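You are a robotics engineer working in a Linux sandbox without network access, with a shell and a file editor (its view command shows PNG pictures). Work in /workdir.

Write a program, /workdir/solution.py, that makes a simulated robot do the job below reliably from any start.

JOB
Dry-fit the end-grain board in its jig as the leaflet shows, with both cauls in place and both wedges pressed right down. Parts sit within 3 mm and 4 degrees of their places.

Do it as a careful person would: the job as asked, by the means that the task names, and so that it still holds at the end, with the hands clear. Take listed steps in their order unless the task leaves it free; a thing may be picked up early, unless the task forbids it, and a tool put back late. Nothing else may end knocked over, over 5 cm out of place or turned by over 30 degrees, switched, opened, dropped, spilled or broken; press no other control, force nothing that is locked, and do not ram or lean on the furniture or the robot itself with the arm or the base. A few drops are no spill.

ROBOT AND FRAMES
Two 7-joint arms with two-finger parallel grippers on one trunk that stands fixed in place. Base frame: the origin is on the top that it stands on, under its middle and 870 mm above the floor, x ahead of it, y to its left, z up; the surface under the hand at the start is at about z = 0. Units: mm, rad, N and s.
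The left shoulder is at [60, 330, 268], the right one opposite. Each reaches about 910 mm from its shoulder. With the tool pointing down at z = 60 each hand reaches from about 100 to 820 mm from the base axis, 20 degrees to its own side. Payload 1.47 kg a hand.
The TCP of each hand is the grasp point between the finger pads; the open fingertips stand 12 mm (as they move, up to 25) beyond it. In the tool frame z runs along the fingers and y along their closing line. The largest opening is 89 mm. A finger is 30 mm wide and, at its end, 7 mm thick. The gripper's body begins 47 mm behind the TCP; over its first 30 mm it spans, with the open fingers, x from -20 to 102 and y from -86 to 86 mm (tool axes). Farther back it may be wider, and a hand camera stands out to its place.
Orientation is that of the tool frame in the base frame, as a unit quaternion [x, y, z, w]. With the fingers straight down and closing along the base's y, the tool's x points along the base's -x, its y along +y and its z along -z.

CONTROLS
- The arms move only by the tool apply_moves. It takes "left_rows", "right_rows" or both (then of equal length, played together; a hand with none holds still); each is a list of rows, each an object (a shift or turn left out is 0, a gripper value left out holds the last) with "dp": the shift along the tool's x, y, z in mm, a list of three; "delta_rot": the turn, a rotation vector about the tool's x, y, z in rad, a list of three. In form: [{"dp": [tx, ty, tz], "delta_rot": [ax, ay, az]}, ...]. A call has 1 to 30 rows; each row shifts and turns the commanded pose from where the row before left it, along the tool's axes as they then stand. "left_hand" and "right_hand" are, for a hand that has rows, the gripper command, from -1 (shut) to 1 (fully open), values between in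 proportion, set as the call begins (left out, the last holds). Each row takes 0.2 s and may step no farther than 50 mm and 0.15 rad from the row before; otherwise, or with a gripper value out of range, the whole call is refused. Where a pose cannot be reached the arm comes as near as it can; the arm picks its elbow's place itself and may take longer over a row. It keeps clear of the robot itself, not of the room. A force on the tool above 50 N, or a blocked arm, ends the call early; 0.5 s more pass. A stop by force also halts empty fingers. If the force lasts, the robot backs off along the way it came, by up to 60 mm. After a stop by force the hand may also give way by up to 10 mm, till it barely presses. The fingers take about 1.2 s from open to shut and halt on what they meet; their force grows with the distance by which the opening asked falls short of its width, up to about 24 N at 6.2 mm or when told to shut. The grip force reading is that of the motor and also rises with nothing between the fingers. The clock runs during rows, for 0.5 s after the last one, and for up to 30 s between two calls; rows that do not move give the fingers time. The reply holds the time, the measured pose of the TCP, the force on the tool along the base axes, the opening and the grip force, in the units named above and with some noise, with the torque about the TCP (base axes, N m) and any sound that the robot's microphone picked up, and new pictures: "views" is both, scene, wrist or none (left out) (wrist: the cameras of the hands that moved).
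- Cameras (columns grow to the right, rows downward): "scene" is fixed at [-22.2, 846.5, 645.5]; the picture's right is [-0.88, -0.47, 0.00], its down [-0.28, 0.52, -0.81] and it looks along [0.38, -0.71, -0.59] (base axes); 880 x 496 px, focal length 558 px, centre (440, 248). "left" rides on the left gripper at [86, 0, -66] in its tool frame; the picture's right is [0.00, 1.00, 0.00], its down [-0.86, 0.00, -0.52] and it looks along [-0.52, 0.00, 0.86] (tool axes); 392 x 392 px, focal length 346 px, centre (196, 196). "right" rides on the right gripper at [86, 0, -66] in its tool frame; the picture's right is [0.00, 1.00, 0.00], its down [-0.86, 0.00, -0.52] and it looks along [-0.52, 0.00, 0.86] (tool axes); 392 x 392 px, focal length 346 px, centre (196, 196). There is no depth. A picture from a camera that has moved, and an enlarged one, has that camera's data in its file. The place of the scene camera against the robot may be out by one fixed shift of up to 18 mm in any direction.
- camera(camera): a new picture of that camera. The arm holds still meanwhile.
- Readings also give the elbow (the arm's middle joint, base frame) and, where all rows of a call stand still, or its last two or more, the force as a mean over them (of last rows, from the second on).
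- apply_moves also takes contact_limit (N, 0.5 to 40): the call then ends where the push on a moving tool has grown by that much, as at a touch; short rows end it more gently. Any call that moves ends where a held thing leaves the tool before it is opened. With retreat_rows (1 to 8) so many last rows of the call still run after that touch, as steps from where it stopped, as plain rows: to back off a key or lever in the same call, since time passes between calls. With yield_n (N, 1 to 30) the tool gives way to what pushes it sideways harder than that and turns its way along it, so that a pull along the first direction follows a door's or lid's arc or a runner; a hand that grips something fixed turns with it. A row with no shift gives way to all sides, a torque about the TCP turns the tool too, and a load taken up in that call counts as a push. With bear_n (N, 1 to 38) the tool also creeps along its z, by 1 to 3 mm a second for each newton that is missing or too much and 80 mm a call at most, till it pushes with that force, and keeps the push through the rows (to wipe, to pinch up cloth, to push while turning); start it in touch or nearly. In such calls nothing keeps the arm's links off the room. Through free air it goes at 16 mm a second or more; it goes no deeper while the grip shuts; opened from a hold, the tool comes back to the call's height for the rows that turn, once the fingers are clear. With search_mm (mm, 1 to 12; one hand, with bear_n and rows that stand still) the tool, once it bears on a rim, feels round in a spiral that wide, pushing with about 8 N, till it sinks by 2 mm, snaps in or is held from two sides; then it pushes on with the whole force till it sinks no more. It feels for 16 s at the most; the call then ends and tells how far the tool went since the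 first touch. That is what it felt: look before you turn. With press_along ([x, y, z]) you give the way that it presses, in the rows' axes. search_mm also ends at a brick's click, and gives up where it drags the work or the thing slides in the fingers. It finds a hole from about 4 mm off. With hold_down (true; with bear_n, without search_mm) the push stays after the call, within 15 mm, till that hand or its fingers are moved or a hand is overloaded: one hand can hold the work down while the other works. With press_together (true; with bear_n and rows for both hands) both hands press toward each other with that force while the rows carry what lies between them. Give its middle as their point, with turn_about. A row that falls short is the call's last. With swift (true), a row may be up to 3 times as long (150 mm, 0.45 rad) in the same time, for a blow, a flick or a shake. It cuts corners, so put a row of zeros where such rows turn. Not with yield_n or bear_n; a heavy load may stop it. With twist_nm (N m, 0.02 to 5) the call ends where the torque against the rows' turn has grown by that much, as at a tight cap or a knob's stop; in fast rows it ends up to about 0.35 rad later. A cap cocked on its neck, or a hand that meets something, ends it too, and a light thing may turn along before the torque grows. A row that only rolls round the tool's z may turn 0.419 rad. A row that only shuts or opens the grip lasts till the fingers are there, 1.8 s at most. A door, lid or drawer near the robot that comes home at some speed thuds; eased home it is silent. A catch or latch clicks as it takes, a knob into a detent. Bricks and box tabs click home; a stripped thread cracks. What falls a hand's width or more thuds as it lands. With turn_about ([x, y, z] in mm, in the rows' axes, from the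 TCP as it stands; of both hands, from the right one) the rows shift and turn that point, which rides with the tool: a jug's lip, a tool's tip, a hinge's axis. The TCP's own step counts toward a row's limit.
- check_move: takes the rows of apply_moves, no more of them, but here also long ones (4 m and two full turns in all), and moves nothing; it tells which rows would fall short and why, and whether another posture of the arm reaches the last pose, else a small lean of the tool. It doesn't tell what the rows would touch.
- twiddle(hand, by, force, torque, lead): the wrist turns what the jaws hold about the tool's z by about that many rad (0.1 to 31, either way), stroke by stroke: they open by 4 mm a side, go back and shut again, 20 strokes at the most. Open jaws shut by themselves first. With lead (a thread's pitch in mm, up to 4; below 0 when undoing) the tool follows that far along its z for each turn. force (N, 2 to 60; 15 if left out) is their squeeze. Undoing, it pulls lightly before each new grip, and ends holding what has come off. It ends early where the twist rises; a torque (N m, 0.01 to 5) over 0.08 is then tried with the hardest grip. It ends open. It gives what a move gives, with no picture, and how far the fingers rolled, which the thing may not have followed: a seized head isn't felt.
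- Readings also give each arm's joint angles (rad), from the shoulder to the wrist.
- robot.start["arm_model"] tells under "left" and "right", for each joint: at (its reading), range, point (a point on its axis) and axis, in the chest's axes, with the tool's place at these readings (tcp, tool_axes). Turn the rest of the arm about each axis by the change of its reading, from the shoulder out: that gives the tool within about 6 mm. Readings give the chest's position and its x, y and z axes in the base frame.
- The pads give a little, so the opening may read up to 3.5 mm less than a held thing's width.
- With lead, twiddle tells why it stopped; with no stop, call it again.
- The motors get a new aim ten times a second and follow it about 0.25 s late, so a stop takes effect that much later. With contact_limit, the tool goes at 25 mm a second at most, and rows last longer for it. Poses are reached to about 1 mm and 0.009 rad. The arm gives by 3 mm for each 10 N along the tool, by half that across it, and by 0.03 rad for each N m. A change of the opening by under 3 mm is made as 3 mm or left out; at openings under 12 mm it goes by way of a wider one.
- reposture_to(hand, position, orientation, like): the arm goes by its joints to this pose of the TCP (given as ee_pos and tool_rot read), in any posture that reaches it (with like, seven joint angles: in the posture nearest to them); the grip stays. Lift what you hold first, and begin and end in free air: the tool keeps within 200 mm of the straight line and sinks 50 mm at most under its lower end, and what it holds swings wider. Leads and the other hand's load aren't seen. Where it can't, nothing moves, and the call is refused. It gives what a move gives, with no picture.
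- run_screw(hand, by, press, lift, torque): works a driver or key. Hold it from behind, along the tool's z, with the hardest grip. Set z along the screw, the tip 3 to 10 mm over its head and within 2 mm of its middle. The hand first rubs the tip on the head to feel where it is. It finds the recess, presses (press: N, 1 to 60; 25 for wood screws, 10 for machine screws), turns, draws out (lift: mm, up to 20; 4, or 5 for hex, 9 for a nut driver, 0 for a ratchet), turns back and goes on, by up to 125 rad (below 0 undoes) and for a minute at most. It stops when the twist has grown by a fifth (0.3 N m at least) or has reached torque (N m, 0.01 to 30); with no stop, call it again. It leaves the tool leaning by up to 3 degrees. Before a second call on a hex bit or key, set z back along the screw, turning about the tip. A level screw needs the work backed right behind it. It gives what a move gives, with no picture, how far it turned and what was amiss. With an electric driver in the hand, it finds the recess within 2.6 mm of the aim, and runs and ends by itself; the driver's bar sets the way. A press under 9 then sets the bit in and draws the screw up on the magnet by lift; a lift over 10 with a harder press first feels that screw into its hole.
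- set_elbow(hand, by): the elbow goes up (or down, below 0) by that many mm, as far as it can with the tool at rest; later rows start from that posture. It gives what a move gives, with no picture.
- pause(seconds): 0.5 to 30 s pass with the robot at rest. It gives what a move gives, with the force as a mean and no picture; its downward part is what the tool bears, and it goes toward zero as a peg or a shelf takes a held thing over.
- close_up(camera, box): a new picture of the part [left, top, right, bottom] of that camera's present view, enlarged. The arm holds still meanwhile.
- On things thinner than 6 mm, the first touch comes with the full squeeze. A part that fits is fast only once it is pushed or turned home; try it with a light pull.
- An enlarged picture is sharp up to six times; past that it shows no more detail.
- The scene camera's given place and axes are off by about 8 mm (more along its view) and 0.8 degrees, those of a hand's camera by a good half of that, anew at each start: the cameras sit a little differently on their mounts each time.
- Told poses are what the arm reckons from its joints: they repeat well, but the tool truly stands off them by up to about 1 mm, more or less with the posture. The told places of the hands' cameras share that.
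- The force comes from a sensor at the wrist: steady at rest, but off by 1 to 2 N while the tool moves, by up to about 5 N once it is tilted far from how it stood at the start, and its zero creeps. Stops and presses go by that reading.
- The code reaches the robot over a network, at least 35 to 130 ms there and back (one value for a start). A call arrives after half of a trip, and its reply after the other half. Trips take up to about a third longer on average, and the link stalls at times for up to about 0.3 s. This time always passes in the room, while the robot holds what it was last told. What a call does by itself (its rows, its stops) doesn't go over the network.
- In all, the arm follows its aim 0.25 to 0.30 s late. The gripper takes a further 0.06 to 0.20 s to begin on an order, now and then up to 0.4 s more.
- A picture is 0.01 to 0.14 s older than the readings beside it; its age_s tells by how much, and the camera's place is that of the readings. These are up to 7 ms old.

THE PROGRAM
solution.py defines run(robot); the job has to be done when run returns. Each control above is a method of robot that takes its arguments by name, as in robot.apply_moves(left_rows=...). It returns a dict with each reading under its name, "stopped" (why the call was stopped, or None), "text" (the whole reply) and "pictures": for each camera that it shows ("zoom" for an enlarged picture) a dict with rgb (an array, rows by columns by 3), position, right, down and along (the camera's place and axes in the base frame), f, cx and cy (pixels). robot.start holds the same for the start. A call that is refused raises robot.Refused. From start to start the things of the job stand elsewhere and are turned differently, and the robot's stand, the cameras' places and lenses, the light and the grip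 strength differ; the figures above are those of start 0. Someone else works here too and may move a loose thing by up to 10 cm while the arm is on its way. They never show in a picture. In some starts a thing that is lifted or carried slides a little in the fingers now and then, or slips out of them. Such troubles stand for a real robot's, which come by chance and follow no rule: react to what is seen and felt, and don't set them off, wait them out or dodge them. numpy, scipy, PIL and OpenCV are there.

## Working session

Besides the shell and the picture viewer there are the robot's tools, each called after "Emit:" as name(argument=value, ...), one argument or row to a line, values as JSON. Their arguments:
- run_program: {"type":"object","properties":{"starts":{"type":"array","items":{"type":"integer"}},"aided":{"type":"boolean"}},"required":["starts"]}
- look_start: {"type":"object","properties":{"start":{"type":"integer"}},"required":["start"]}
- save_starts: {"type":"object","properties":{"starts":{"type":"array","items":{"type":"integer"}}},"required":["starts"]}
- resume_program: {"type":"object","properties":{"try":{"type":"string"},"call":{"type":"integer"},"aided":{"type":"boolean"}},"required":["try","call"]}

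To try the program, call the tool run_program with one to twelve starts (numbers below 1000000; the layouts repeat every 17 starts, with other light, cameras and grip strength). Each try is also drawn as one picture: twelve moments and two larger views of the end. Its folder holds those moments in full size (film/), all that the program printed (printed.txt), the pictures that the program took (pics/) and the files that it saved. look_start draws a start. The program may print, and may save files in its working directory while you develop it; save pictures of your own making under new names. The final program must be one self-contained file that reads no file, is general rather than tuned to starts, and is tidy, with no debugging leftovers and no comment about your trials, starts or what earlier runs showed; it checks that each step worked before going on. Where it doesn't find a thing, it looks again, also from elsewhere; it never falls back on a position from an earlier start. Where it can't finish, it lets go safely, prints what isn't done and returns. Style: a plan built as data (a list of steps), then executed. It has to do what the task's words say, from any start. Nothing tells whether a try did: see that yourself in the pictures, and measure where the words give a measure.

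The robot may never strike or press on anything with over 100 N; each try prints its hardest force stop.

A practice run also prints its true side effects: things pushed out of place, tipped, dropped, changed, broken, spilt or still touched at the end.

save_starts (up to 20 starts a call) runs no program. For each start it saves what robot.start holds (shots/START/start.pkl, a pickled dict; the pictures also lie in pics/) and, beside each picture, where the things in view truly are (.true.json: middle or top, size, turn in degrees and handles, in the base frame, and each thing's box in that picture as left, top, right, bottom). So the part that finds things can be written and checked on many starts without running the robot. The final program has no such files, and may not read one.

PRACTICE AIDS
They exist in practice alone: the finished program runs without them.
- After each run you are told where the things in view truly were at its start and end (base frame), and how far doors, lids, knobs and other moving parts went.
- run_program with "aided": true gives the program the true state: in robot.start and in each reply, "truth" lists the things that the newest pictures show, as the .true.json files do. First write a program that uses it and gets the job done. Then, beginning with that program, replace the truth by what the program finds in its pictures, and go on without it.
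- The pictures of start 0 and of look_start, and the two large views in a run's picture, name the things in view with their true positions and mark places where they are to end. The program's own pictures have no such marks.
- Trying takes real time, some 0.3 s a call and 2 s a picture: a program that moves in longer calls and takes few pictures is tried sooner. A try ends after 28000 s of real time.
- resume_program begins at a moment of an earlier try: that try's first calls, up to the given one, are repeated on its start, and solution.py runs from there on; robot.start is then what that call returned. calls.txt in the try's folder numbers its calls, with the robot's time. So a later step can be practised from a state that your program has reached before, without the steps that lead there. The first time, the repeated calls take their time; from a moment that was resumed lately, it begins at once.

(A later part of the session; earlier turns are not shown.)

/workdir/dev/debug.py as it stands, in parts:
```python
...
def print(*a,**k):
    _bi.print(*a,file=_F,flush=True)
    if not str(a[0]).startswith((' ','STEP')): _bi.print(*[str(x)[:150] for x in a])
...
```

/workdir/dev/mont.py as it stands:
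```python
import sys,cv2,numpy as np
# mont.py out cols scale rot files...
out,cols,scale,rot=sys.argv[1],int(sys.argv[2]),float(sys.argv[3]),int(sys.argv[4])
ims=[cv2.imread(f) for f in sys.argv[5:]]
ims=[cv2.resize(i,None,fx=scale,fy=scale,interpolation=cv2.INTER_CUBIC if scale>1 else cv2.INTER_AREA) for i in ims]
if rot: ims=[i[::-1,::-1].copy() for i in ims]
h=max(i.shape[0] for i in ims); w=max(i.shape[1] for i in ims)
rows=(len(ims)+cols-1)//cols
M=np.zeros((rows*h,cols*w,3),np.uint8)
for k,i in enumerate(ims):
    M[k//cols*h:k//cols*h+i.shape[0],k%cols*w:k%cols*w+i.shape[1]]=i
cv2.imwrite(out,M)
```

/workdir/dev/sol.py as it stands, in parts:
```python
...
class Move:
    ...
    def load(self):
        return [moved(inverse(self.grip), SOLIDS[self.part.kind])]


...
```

```bash
cd /workdir && ls runs/013_start3 runs/013_start3/film; sed -n '/STEP 13/,$p' runs/013_start4/trace.txt | sed 's/j\[[^]]*\]//' | cut -c1-230; grep -n "scan" -A12 runs/013_start4/trace.txt | head -14 | cut -c1-200
```

```text
runs/013_start3:
calls.txt
film
film.png
log.pkl
pics
printed.txt
solution.py
trace.txt

runs/013_start3/film:
00_0s.png
01_40s.png
02_70s.png
03_109s.png
04_151s.png
05_191s.png
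06_262s.png
07_331s.png
08_461s.png
09_637s.png
10_708s.png
11_788s.png
STEP 13 caul call 428 t629
  plan cpu 0.0 right caul [ 424.6 -356.8   22. ] y89.7 t0 s0.95 grip [-14.   0.  28.] w16/36 pick [-90.3  -0.   -0. ] put [ 326.7 -131.    33.1] [-0.2 -0.  -0. ]
   .430 t632 take/travel/go r n14 [ 425.8 -370.5  105. ] F[-0.2  0.2 -0.4] w88.8 g0.1   
  @431 take: caul [ 424.9 -355.3   22. ] y89.8 t0 s0.71 | true [425.0, -355.0, 22.0] y-90.0 t0 err [-0.1 -0.3  0. ]
   .432 t634 do_step/take/go r n2 [ 424.4 -369.6   80.2] F[ 0.   0.2 -0.6] w35.5 g0.0   
   .433 t635 do_step/take/set_fingers r n1 [ 424.4 -369.5   80.2] F[-0.1  0.1 -0.4] w35.5 g0.1   
   .434 t637 do_step/take/feel r n8 [ 425.  -368.5   50.2] F[ 0.1  0.4 -0.3] w35.5 g0.1   
   .435 t639 do_step/take/set_fingers r n1 [ 425.  -368.5   50.2] F[-0.4  0.3  0. ] w16.1 g27.7   
   .436 t642 put_caul/bring_down/go r n15 [ 338.7 -135.7  106.6] F[ 0.1  0.  -0.8] w16.1 g27.6   
  @437 look_in_hand: caul [ 326.3 -136.3   80.8] y179.9 t1 s0.95 | true [325.0, -136.0, 79.0] y0.0 t0 err [ 1.3 -0.3  1.8]
  jig [417.6  56.7  20.1]
   .438 t644 put_caul/bring_down/go r n2 [ 338.7 -136.1  106.4] F[ 0.  -0.1 -0.9] w16.1 g28.3   
   .439 t646 put_caul/bring_down/feel r n11 [ 338.3 -136.3   74.8] F[ 0.1  0.1 -0.9] w16.1 g28.3   
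   .440 t649 do_step/put_caul/feel r n8 [ 338.8 -129.9   74.3] F[ 0.1 -2.4 -0.8] w16.1 g28.0   
   .441 t650 put_caul/let_go/set_fingers r n1 [ 339.4 -128.8   75.5] F[-0.2  0.1 -0.6] w21.1 g0.0   
   .442 t651 put_caul/let_go/go r n3 [ 338.8 -129.1   98.9] F[ 0.   0.  -0.4] w21.1 g0.1   
   .444 t652 inspect/travel/go r n3 [ 326.8 -131.   118. ] F[ 0.2  0.2 -0.5] w88.3 g0.0   
  @445 inspect: caul [ 327.8 -134.5   33.1] y-179.2 t0 s0.96 | true [327.0, -134.0, 33.0] y1.0 t0 err [ 0.8 -0.5  0.1]
  jig [418.1  56.7  20.1]
STEP 14 caul call 445 t652
  plan cpu 0.0 right caul [ 369.5 -356.5   22. ] y89.4 t0 s0.88 grip [-14.   0.  28.] w16/36 pick [-90.6  -0.   -0. ] put [229.8 -32.6  33.1] [89.8 -0.  -0. ]
   .447 t656 take/travel/go r n14 [ 369.4 -369.9  106.2] F[-0.2  0.2 -0.5] w88.8 g0.1   
  @448 take: caul [ 369.3 -355.    22. ] y89.8 t0 s0.75 | true [370.0, -355.0, 22.0] y-90.0 t0 err [-0.7 -0.   0. ]
   .449 t658 do_step/take/go r n2 [ 369.2 -369.8   79.6] F[ 0.   0.  -0.2] w36.5 g0.0   
   .450 t658 do_step/take/set_fingers r n1 [ 369.2 -369.8   79.6] F[-0.1  0.1 -0.3] w36.5 g0.0   
   .451 t660 do_step/take/feel r n7 [ 369.7 -369.    50.5] F[ 0.3  0.1 -0.5] w36.5 g0.2   
   .452 t662 do_step/take/set_fingers r n1 [ 369.8 -369.    50.5] F[-0.2  0.2  0.1] w16.1 g28.2   
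   .453 t668 put_caul/bring_down/go r n26 [224.3 -18.8 107.2] F[ 0.2  0.2 -0.8] w16.1 g27.8   
  @454 look_in_hand: caul [224.5 -31.8  81.1] y-90.2 t1 s0.94 | true [224.0, -33.0, 79.0] y90.0 t0 err [0.5 1.2 2.1]
  jig [416.8  57.3  20.1]
   .455 t669 put_caul/bring_down/go r n2 [225.2 -20.5 107.1] F[ 0.1  0.3 -1. ] w16.1 g28.2   
   .456 t672 put_caul/bring_down/feel r n11 [225.4 -20.6  75.2] F[ 0.2  0.4 -0.6] w16.1 g28.1   
   .457 t674 do_step/put_caul/feel r n8 [229.8 -20.8  74.4] F[-4.   0.6  0.4] w16.1 g27.9   
   .458 t675 put_caul/let_go/set_fingers r n1 [229.8 -20.8  74.2] F[ 0.2  0.3 -0.1] w21.1 g0.1   
   .459 t677 put_caul/let_go/go r n3 [230.6 -21.1  98.5] F[ 0.   0.1 -0.4] w21.1 g0.0   
   .461 t678 inspect/travel/go r n3 [229.4 -31.8 118.1] F[ 0.4  0.3 -0.4] w88.3 g0.1   
  @462 inspect: caul [228.8 -33.   33.1] y-90.1 t0 s0.96 | true [229.0, -34.0, 33.0] y90.0 t0 err [-0.2  1.   0.1]
  jig [416.5  57.4  20.1]
STEP 15 wedge call 462 t678
  plan cpu 1.0 None
no move for Step(kind='wedge', down=90, across=206, yaw=0.0)
   .463 t683 run/travel/go r n14 [ 328.4 -501.2  299.1] F[ 0.2  0.3 -0.3] w88.3 g0.1   
   .464 t684 ELBOW [ 328.5 -500.7  298.8]  [-50.9, -303.9, 543.1] ['right hand out of reach, approached as far as the arm can: row 1']
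END t 683.0 calls 464
13:  @22 scan [ 309.7 -350.3   20.1] 450 cpu 5.0
14-      purp [ 291.2 -227.2   23. ] y35.5 t0 s0.96 | true [291.0, -226.0, 23.0] y36.0 t0 err [ 0.2 -1.2  0. ]
15-      wedg [ 289.6 -405.8   32. ] y89.4 t0 s0.96 | true [254.0, -296.0, 32.0] y9.0 t0 err [  35.6 -109.8    0. ]
16-      caul [ 424.6 -356.8   22. ] y89.7 t0 s0.95 | true [425.0, -355.0, 22.0] y-90.0 t0 err [-0.4 -1.8  0. ]
17-      purp [ 231.5 -406.7   23. ] y72.7 t0 s0.94 | true [232.0, -406.0, 23.0] y73.0 t0 err [-0.5 -0.7  0. ]
18-      wedg [ 253.4 -296.3   32. ] y-81.3 t0 s0.93 | true [254.0, -296.0, 32.0] y9.0 t0 err [-0.6 -0.3  0. ]
19-      cher [ 176.9 -269.7   23. ] y165.7 t0 s0.92 | true [177.0, -269.0, 23.0] y166.0 t0 err [-0.1 -0.7  0. ]
20-      caul [ 369.5 -356.5   22. ] y89.4 t0 s0.88 | true [370.0, -355.0, 22.0] y-90.0 t0 err [-0.5 -1.5  0. ]
21-      waln [ 254.6 -565.1    8.4] y-178.3 t76 s0.50 | true [335.0, 226.0, 23.0] y-93.0 t0 err [ -80.4 -791.1  -14.6]
22-      waln [ 383.4 -562.5   15.9] y-178.7 t72 s0.46 | true [405.0, 223.0, 23.0] y-93.0 t0 err [ -21.6 -785.5   -7.1]
23-   .23 t48 use/travel/go r n11 [ 329.8 -499.9  299.8] F[ 0.2 -0.1  0.1] w88.8 g0.0 j[-0.  -0.6 -0.4  2.3 -0.2  1.4 -0.3]  
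24-   .24 t51 sight_jig/go l n13 [308.1  40.1 396.2] F[ 0.  -0.7 -0.8] w88.8 g0.0 j[ 0.9 -0.6 -0.2  2.3  0.3  1.1 -0.9]  
25-   .26 t55 sight_jig/go l n12 [228.  -60.4 290.6] F[0.4 0.4 0.1] w88.8 g0.1 j[ 1.2 -0.2 -0.1  2.   0.1  1.3 -1.9]  
--
```

View /workdir/runs/013_start3/film.png

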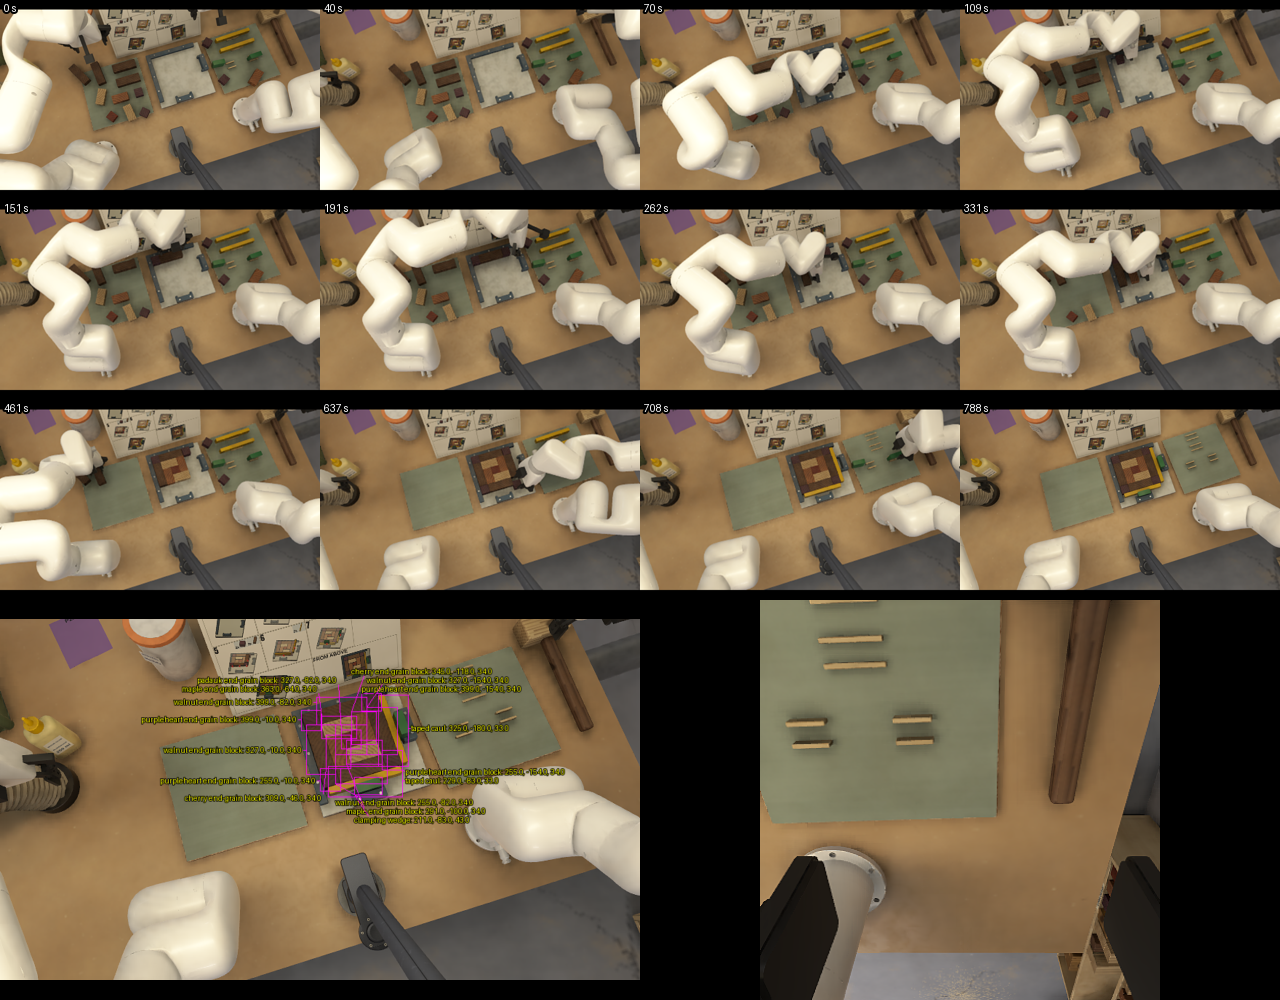

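```bash
cd /workdir && cat dev/resume.py && cat dev/replay.py && cat dev/ed.py && ls shots | head -30 | tr '\n' ' '
```

```text
_arm_init=Arm.__init__
def _init(s,robot,name):
    robot.start.setdefault('arm_model',{'left':{'point':[[60,330,0]]},'right':{'point':[[60,-330,0]]}})
    if name+'_ee_pos' not in robot.start: robot.start.update({k:v for k,v in robot.pause(seconds=0.5).items() if k!='pictures'})
    robot.start.setdefault('pictures',{}).setdefault(name,dict(position=[0,0,0],right=[1,0,0],down=[0,1,0],along=[0,0,1]))
    _arm_init(s,robot,name)
Arm.__init__=_init
def _survey(b):
    for a,(n,j,L) in zip(b.arms,_R['arms']):
        a.jig=j; a.lens.__dict__.update(L)
        if n==_R['arm']: b.arm=a
    b.loose=[Part(*p) for p in _R['loose']]; b.fitted={PLAN[i]:p for i,p in _R['fitted']}
Bench.survey=_survey
_do=do_step
def do_step(b,s):
    return _do(b,s) if _R['step']<=PLAN.index(s)<=_LAST else True
import sys,pickle,glob,re,time; sys.path.insert(0,'dev')
import sol
from sol import *
from PIL import Image
cv2.setNumThreads(1)
np.set_printoptions(suppress=True,linewidth=200,precision=2)
def tparts(T):
    out=[]
    for t in T or []:
        k=[k for k in SOLIDS if k in t['name']]
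        if k: p=Part(k[0],shift(*t['centre'])@turn(z=math.radians(t['yaw']-(90 if k[0]=='wedge' else 0)))); p.tilt=t['tilt']; out.append(p)
    return out
class Run:
    def __init__(s,d):
        s.d=d; log,s.states=pickle.load(open(d+'/log.pkl','rb')); s.pics={x[0]:x for x in log}
        st=s.states[min(s.states)]; s.lens={}; s.jig={}
        for n,j,L in st['arms']: s.lens[n]=Lens(None); s.lens[n].__dict__.update(L); s.jig[n]=j
        import os
        s.files=dict(zip(sorted(s.pics),sorted([f for f in glob.glob(d+'/pics/*.png') if '/000_' not in f],key=lambda f:int(os.path.basename(f).split('_')[0]))))
        s.txt=open(d+('/trace.txt' if os.path.exists(d+'/trace.txt') else '/printed.txt')).read()
        s.w={int(a):float(b) for a,b in re.findall(r'   \.(\d+) .*? w(-?[\d.]+) g',s.txt)}
    def view(s,n):
        _,cam,meta,T=s.pics[n]; w=s.w[max(k for k in s.w if k<n)]
        v=View(dict(meta,rgb=np.array(Image.open(s.files[n]).convert('RGB'))),s.lens[cam],w); v.truth=tparts(T); v.cam=cam
        return v
    def calls(s,who): return [(int(n),[k for k in SOLIDS if k.startswith(kk)][0]) for n,kk in re.findall(r'@(\d+) '+who+r': (\w+)',s.txt)]
def sub(path,old,new):
    s=open(path).read(); assert s.count(old)==1,(s.count(old),old); open(path,'w').write(s.replace(old,new))
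def between(path,a,b,new):
    s=open(path).read(); i=s.index(a); j=s.index(b,i+1) if b else len(s); open(path,'w').write(s[:i]+new+s[j:])
0 1 10 11 12 13 14 15 16 2 3 4 5 6 7 8 9 
```

```bash
cd /workdir
grep -n -B7 -A3 "fell short" runs/013_start3/trace.txt | cut -c1-240; python3 - <<'P'
import json,glob,collections
seen=collections.defaultdict(list)
for s in range(17):
    for f in glob.glob(f'shots/{s}/pics/*.true.json'):
        d=json.load(open(f)); d=d if isinstance(d,list) else d.get('things',d)
        for t in d:
            if not any(k in t['name'] for k in('block','caul','wedge')): seen[t['name']].append((s,t.get('centre'),t.get('size')))
for k,v in seen.items(): print(k,len(v),v[:3])
P
```

```text
394-   .384 t582 do_step/take/set_fingers r n1 [ 231.4 -274.    44.5] F[-0.4  0.6  0.4] w35.9 g27.2 j[ 0.2 -0.4  0.2  3.   0.   0.8 -0.2]  
395-   .385 t587 put_block/bring_down/go r n19 [ 236.1 -167.2  100.6] F[-0.5  0.3 -0.3] w35.9 g28.3 j[ 0.2 -0.9  0.5  3.1  0.9  0.9  1.6]  
396-  @386 look_in_hand: purp [ 236.6 -159.6   78.1] y-89.8 t0 s0.83 | true [235.0, -160.0, 78.0] y-90.0 t0 err [1.6 0.4 0.1]
397-  jig [418.6   8.8  19.9]
398-   .387 t588 put_block/bring_down/go r n2 [ 236.1 -167.2  101.3] F[-0.2  0.4 -0.5] w35.9 g27.9 j[ 0.2 -0.9  0.5  3.1  0.9  0.9  1.6]  
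399-   .388 t589 put_block/bring_down/feel r n17 [ 236.5 -167.4   96.7] F[-0.5  0.4 -0.2] w35.9 g27.8 j[ 0.2 -0.9  0.5  3.1  0.9  0.8  1.6]  
400-     TEXT ["right hand out of reach, approached as far as the arm can: row 2 (row 2: the arm would meet the robot's body; short by 5.0 mm and 0.0 rad)"]
401:the right arm fell short
402-   .389 t593 put_aside/bring_down/go r n18 [ 231.5 -274.7  101. ] F[-0.4  0.3 -0.2] w35.9 g27.5 j[ 0.3 -0.6  0.1  2.9  0.   1.1 -0.2]  
403-  @390 look_in_hand: purp [ 223.2 -278.3   77.6] y30.2 t0 s1.00 | true [224.0, -279.0, 79.0] y30.0 t1 err [-0.8  0.7 -1.4]
404-  jig [418.6   8.8  19.9]
leaflet 6 [(0, [572.0, 100.0, 133.0], [420.0, 193.0, 265.0]), (0, [572.0, 100.0, 133.0], [420.0, 193.0, 265.0]), (0, [572.0, 100.0, 133.0], [420.0, 193.0, 265.0])]
filler tub 3 [(12, [660.0, 400.0, 92.0], [128.0, 128.0, 184.0]), (12, [660.0, 400.0, 92.0], [128.0, 128.0, 184.0]), (12, [660.0, 400.0, 92.0], [128.0, 128.0, 184.0])]
first end-grain parts board 3 [(12, [305.0, 347.0, 5.0], [280.0, 280.0, 9.0]), (12, [305.0, 347.0, 5.0], [280.0, 280.0, 9.0]), (12, [305.0, 347.0, 5.0], [280.0, 280.0, 9.0])]
```

```bash
cd /workdir && python3 dev/mont.py /tmp/m.png 3 0.6 0 shots/{1,5,8,11,13,15}/pics/000_scene.png && echo ok
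```

```text
ok
```

View /tmp/m.png

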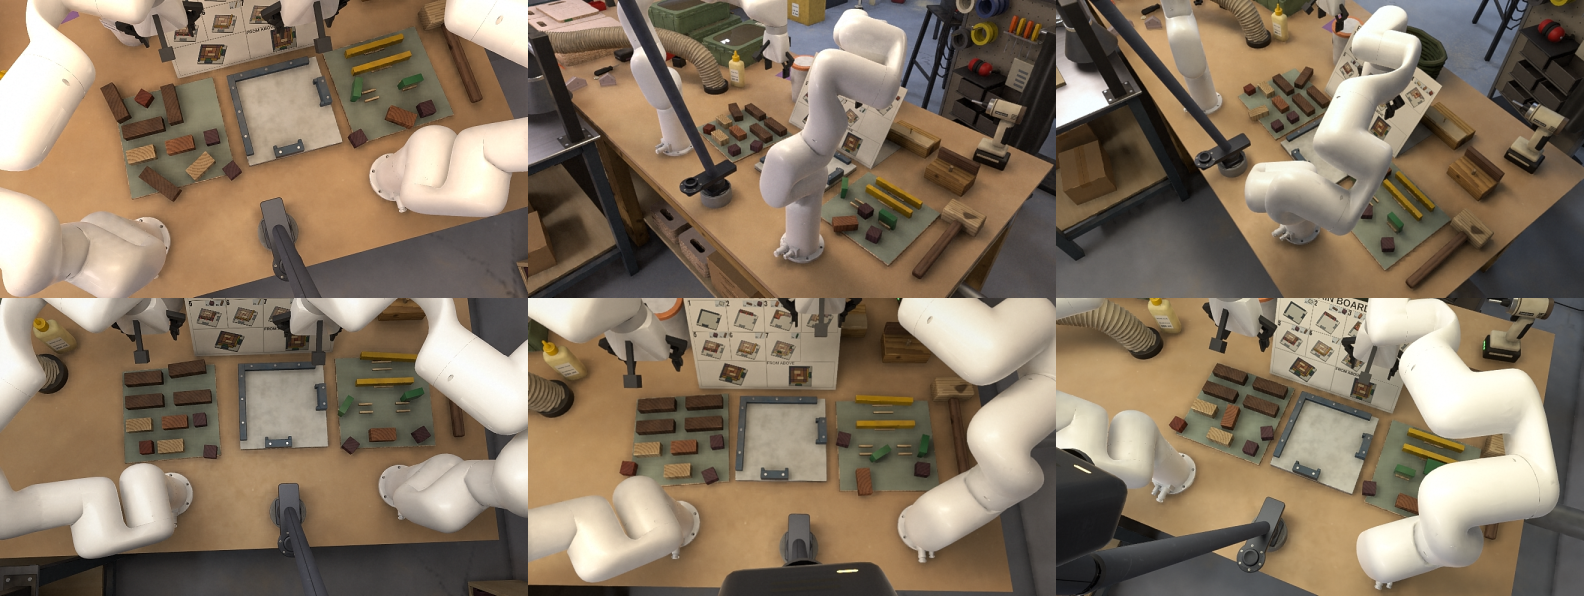

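```bash
cd /workdir && sed -n '386,393p;405,435p' runs/013_start3/trace.txt | grep -v "^      " | cut -c1-200; grep -h "TEXT" runs/01[0-3]_*/trace.txt | grep -v "left the tool" | cut -c1-200 | sed 's/[0-9.]\+/N/g' | sort | uniq -c | sort -rn | head
```

```text
STEP 12 purpleheart call 376 t570
   .377 t574 use/travel/go l n16 [329.7 499.3 301.5] F[-0.2  0.2 -0.6] w88.1 g0.1 j[ 0.1 -0.6 -0.5  2.3 -0.3  1.4 -0.3]  
  plan cpu 0.0 right purp [ 225.8 -277.8   23. ] y29.9 t0 s0.88 grip [ 7.2  0.  21.3] w36/56 pick [ 29.9 -17.2  -0. ] put [ 256.9 -152.4   33.9] [-90.  -17.2  -0. ]
   .379 t577 take/travel/go r n10 [ 231.1 -274.2   99.4] F[-0.4  0.5 -0.1] w88.9 g0.1 j[ 0.2 -0.6  0.1  2.9  0.   1.1 -0.2]  
  @380 take: purp [ 225.  -277.3   23. ] y30.3 t0 s0.89 | true [224.0, -279.0, 23.0] y31.0 t0 err [1.  1.7 0. ]
   .381 t578 do_step/take/go r n2 [ 231.3 -273.7   74. ] F[-0.5  0.3  0.1] w55.8 g0.1 j[ 0.2 -0.5  0.1  3.   0.   1.  -0.2]  
   .382 t579 do_step/take/set_fingers r n1 [ 231.4 -273.7   74.1] F[-0.4  0.5  0.2] w55.8 g0.1 j[ 0.2 -0.5  0.1  3.   0.   1.  -0.2]  
   .383 t581 do_step/take/feel r n7 [ 231.4 -274.    44.5] F[-0.5  0.5  0.1] w55.8 g0.1 j[ 0.2 -0.4  0.2  3.   0.   0.8 -0.2]  
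   .391 t594 put_aside/bring_down/go r n2 [ 231.7 -273.7  100.7] F[-0.4  0.4 -0.1] w35.9 g27.3 j[ 0.3 -0.6  0.1  2.9  0.   1.1 -0.2]  
   .392 t599 put_aside/bring_down/feel r n26 [ 232.6 -273.4   44.7] F[-0.6  0.6  0.6] w35.9 g28.1 j[ 0.3 -0.4  0.1  3.   0.   0.8 -0.2] row 19 (right hand): TOUCH 
   .393 t600 put_aside/let_go/set_fingers r n1 [ 232.5 -273.4   44.6] F[-0.4  0.5  0.2] w41.0 g0.0 j[ 0.3 -0.4  0.1  3.  -0.   0.8 -0.2]  
   .394 t601 put_aside/let_go/go r n3 [ 231.5 -273.7   68.4] F[-0.4  0.3  0. ] w41.0 g0.0 j[ 0.3 -0.5  0.1  3.   0.   1.  -0.2]  
   .396 t602 views_of/travel/go r n2 [ 231.6 -273.6   93.6] F[-0.7  0.3 -0.2] w41.0 g0.0 j[ 0.3 -0.6  0.1  2.9  0.   1.1 -0.2]  
   .397 t606 views_of/travel/go r n13 [ 230.6 -141.8  208.7] F[-0.6  0.1  0.1] w88.9 g0.1 j[ 0.8 -0.9 -0.1  2.8  0.1  1.1 -1.1]  
   .400 t610 views_of/travel/go r n18 [ 260.6 -175.9  210.2] F[-0.3  0.5  0.3] w88.9 g0.0 j[ 0.2 -1.   0.6  2.8  0.3  1.2  0.7]  
   .403 t612 views_of/travel/go r n7 [ 315.4 -147.6  194.1] F[-0.4  0.3 -0.1] w88.9 g0.0 j[ 0.2 -0.5  0.4  2.5  0.2  1.1  0.2]  
  @404 scan [ 236.5 -167.4   96.7] 290 cpu 1.1
  plan cpu 0.0 right purp [ 225.6 -277.1   21.5] y-149.9 t0 s1.00 grip [-7.2  0.  21.3] w36/50 pick [ 30.1 -17.3   0.1] put [ 256.6 -153.1   33.9] [-90.  -17.2  -0. ]
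   .406 t615 take/travel/go r n6 [ 231.1 -274.    97.7] F[-0.2  0.4  0.1] w88.9 g0.1 j[ 0.2 -0.6  0.2  2.9  0.1  1.1 -0.2]  
  @407 take: purp [ 224.4 -276.7   21.5] y-149.9 t0 s0.99 | true [225.0, -278.0, 23.0] y30.0 t0 err [-0.6  1.3 -1.5]
   .408 t616 do_step/take/go r n2 [ 230.2 -272.7   73.1] F[-0.5  0.3  0.3] w49.9 g0.1 j[ 0.2 -0.5  0.3  3.   0.1  1.  -0.2]  
   .409 t617 do_step/take/set_fingers r n1 [ 230.2 -272.8   73.1] F[-0.6  0.4  0.3] w49.9 g0.1 j[ 0.2 -0.5  0.3  3.   0.1  1.  -0.2]  
   .410 t620 do_step/take/feel r n8 [ 231.4 -273.2   42.6] F[-0.5  0.4  0.3] w49.9 g0.0 j[ 0.1 -0.4  0.3  3.   0.1  0.8 -0.2]  
   .411 t621 do_step/take/set_fingers r n1 [ 231.4 -273.2   42.7] F[-0.6  0.2  0.5] w35.9 g27.2 j[ 0.1 -0.4  0.3  3.   0.1  0.8 -0.2]  
   .412 t625 put_block/bring_down/go r n18 [ 235.9 -169.5   99.9] F[-0.6  0.3 -0.2] w35.9 g28.2 j[ 0.2 -0.9  0.5  3.1  0.9  0.9  1.6]  
  @413 look_in_hand: purp [ 236.5 -162.2   79.2] y89.8 t0 s0.98 | true [235.0, -163.0, 80.0] y-90.0 t1 err [ 1.5  0.8 -0.8]
  jig [418.7   8.8  19.9]
   .414 t627 put_block/bring_down/go r n2 [ 236.5 -167.5  100. ] F[-0.6  0.1 -0.1] w35.9 g28.0 j[ 0.2 -0.9  0.5  3.1  0.9  0.9  1.6]  
   .415 t631 put_block/bring_down/feel r n17 [ 236.5 -167.3   54. ] F[-0.2  0.4  0.7] w35.9 g28.1 j[ 1.1 -0.7 -1.   3.2 -0.7  0.4  2.5] row 16 (right hand): TOUCH 
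   .416 t634 do_step/put_block/feel r n11 [ 236.3 -160.8   55. ] F[-0.4 -0.9 -0.1] w35.9 g27.7 j[ 1.2 -0.7 -1.   3.1 -0.7  0.4  2.5] row 9 (right hand): TOUCH 
   .417 t635 put_block/let_go/set_fingers r n1 [ 236.3 -160.8   54.9] F[-0.4  0.4 -0.1] w41.0 g0.1 j[ 1.2 -0.7 -1.   3.1 -0.7  0.4  2.5]  
   .418 t636 put_block/let_go/go r n4 [ 236.3 -160.9   78.8] F[-0.4  0.5  0. ] w41.0 g0.1 j[ 1.1 -0.8 -0.9  3.1 -0.6  0.6  2.5]  
   .420 t637 push/travel/go r n2 [ 236.3 -160.7   93.5] F[-0.4  0.3  0. ] w41.0 g0.1 j[ 1.1 -0.9 -0.8  3.1 -0.6  0.7  2.5]  
   .421 t641 push/travel/go r n14 [ 199.6 -153.3   78.8] F[-0.5  0.3  0.3] w1.6 g0.1 j[ 1.6 -0.9 -0.9  3.  -0.8  1.   1.5]  
   .422 t642 settle_block/push/set_fingers r n1 [ 199.6 -153.3   78.9] F[-0.5  0.3  0.2] w1.6 g0.0 j[ 1.6 -0.9 -0.9  3.  -0.8  1.   1.5]  
   .423 t643 settle_block/push/feel r n4 [ 200.1 -153.3   65.7] F[-0.3  0.3  0.3] w1.6 g0.1 j[ 1.6 -0.8 -1.   3.  -0.9  0.9  1.5]  
   .424 t646 settle_block/push/feel r n11 [ 222.7 -153.1   64.6] F[-1.6  0.5  0.1] w1.6 g0.0 j[ 1.6 -0.8 -1.   3.  -0.9  0.9  1.4] row 11 (right hand): TOUCH 
      2      TEXT ['left hand out of reach, approached as far as the arm can: row N (row N: joint N at its end (N is at the shoulder); short by N mm and N rad)']
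      1      TEXT ["right hand out of reach, approached as far as the arm can: row N (row N: the arm would meet the robot's body; short by N mm and N rad)"]
```

```bash
cd /workdir && python3 - <<'P'
import pickle,numpy as np
np.set_printoptions(suppress=True,precision=2,linewidth=200)
s=pickle.load(open('shots/0/start.pkl','rb'))
for k,v in s['arm_model']['right'].items(): print(k,np.array(v).tolist())
print([l for l in s['text'].split('\n') if 'allow' in l])
P
```

```text
at [0.5147, 0.16738, 0.19792, 1.75004, -0.03648, 1.22382, -2.42217]
range [[-3.05433, 3.05433], [-2.02458, 2.05949], [-3.05433, 3.05433], [-0.05236, 3.15905], [-3.05433, 3.05433], [-1.65806, 3.10669], [-3.05433, 3.05433]]
point [[60.0, -330.0, 0.0], [60.0, -330.0, 0.0], [102.5, -306.0, 288.9], [141.6, -272.0, 280.4], [405.1, -43.7, 238.0], [405.1, -43.7, 238.0], [462.4, 6.6, 141.3]]
axis [[0.0, 0.0, 1.0], [-0.4923, 0.8704, 0.0], [0.145, 0.082, 0.986], [-0.6515, 0.758, 0.0328], [0.7069, 0.6221, -0.3366], [-0.6611, 0.7503, -0.0016], [0.0038, 0.0012, -1.0]]
slides [False, False, False, False, False, False, False]
tcp [463.0, 6.8, -8.5]
tool_axes [[-1.0, -0.0028, -0.0038], [-0.0028, 1.0, 0.0012], [0.0038, 0.0012, -1.0]]
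[]
```

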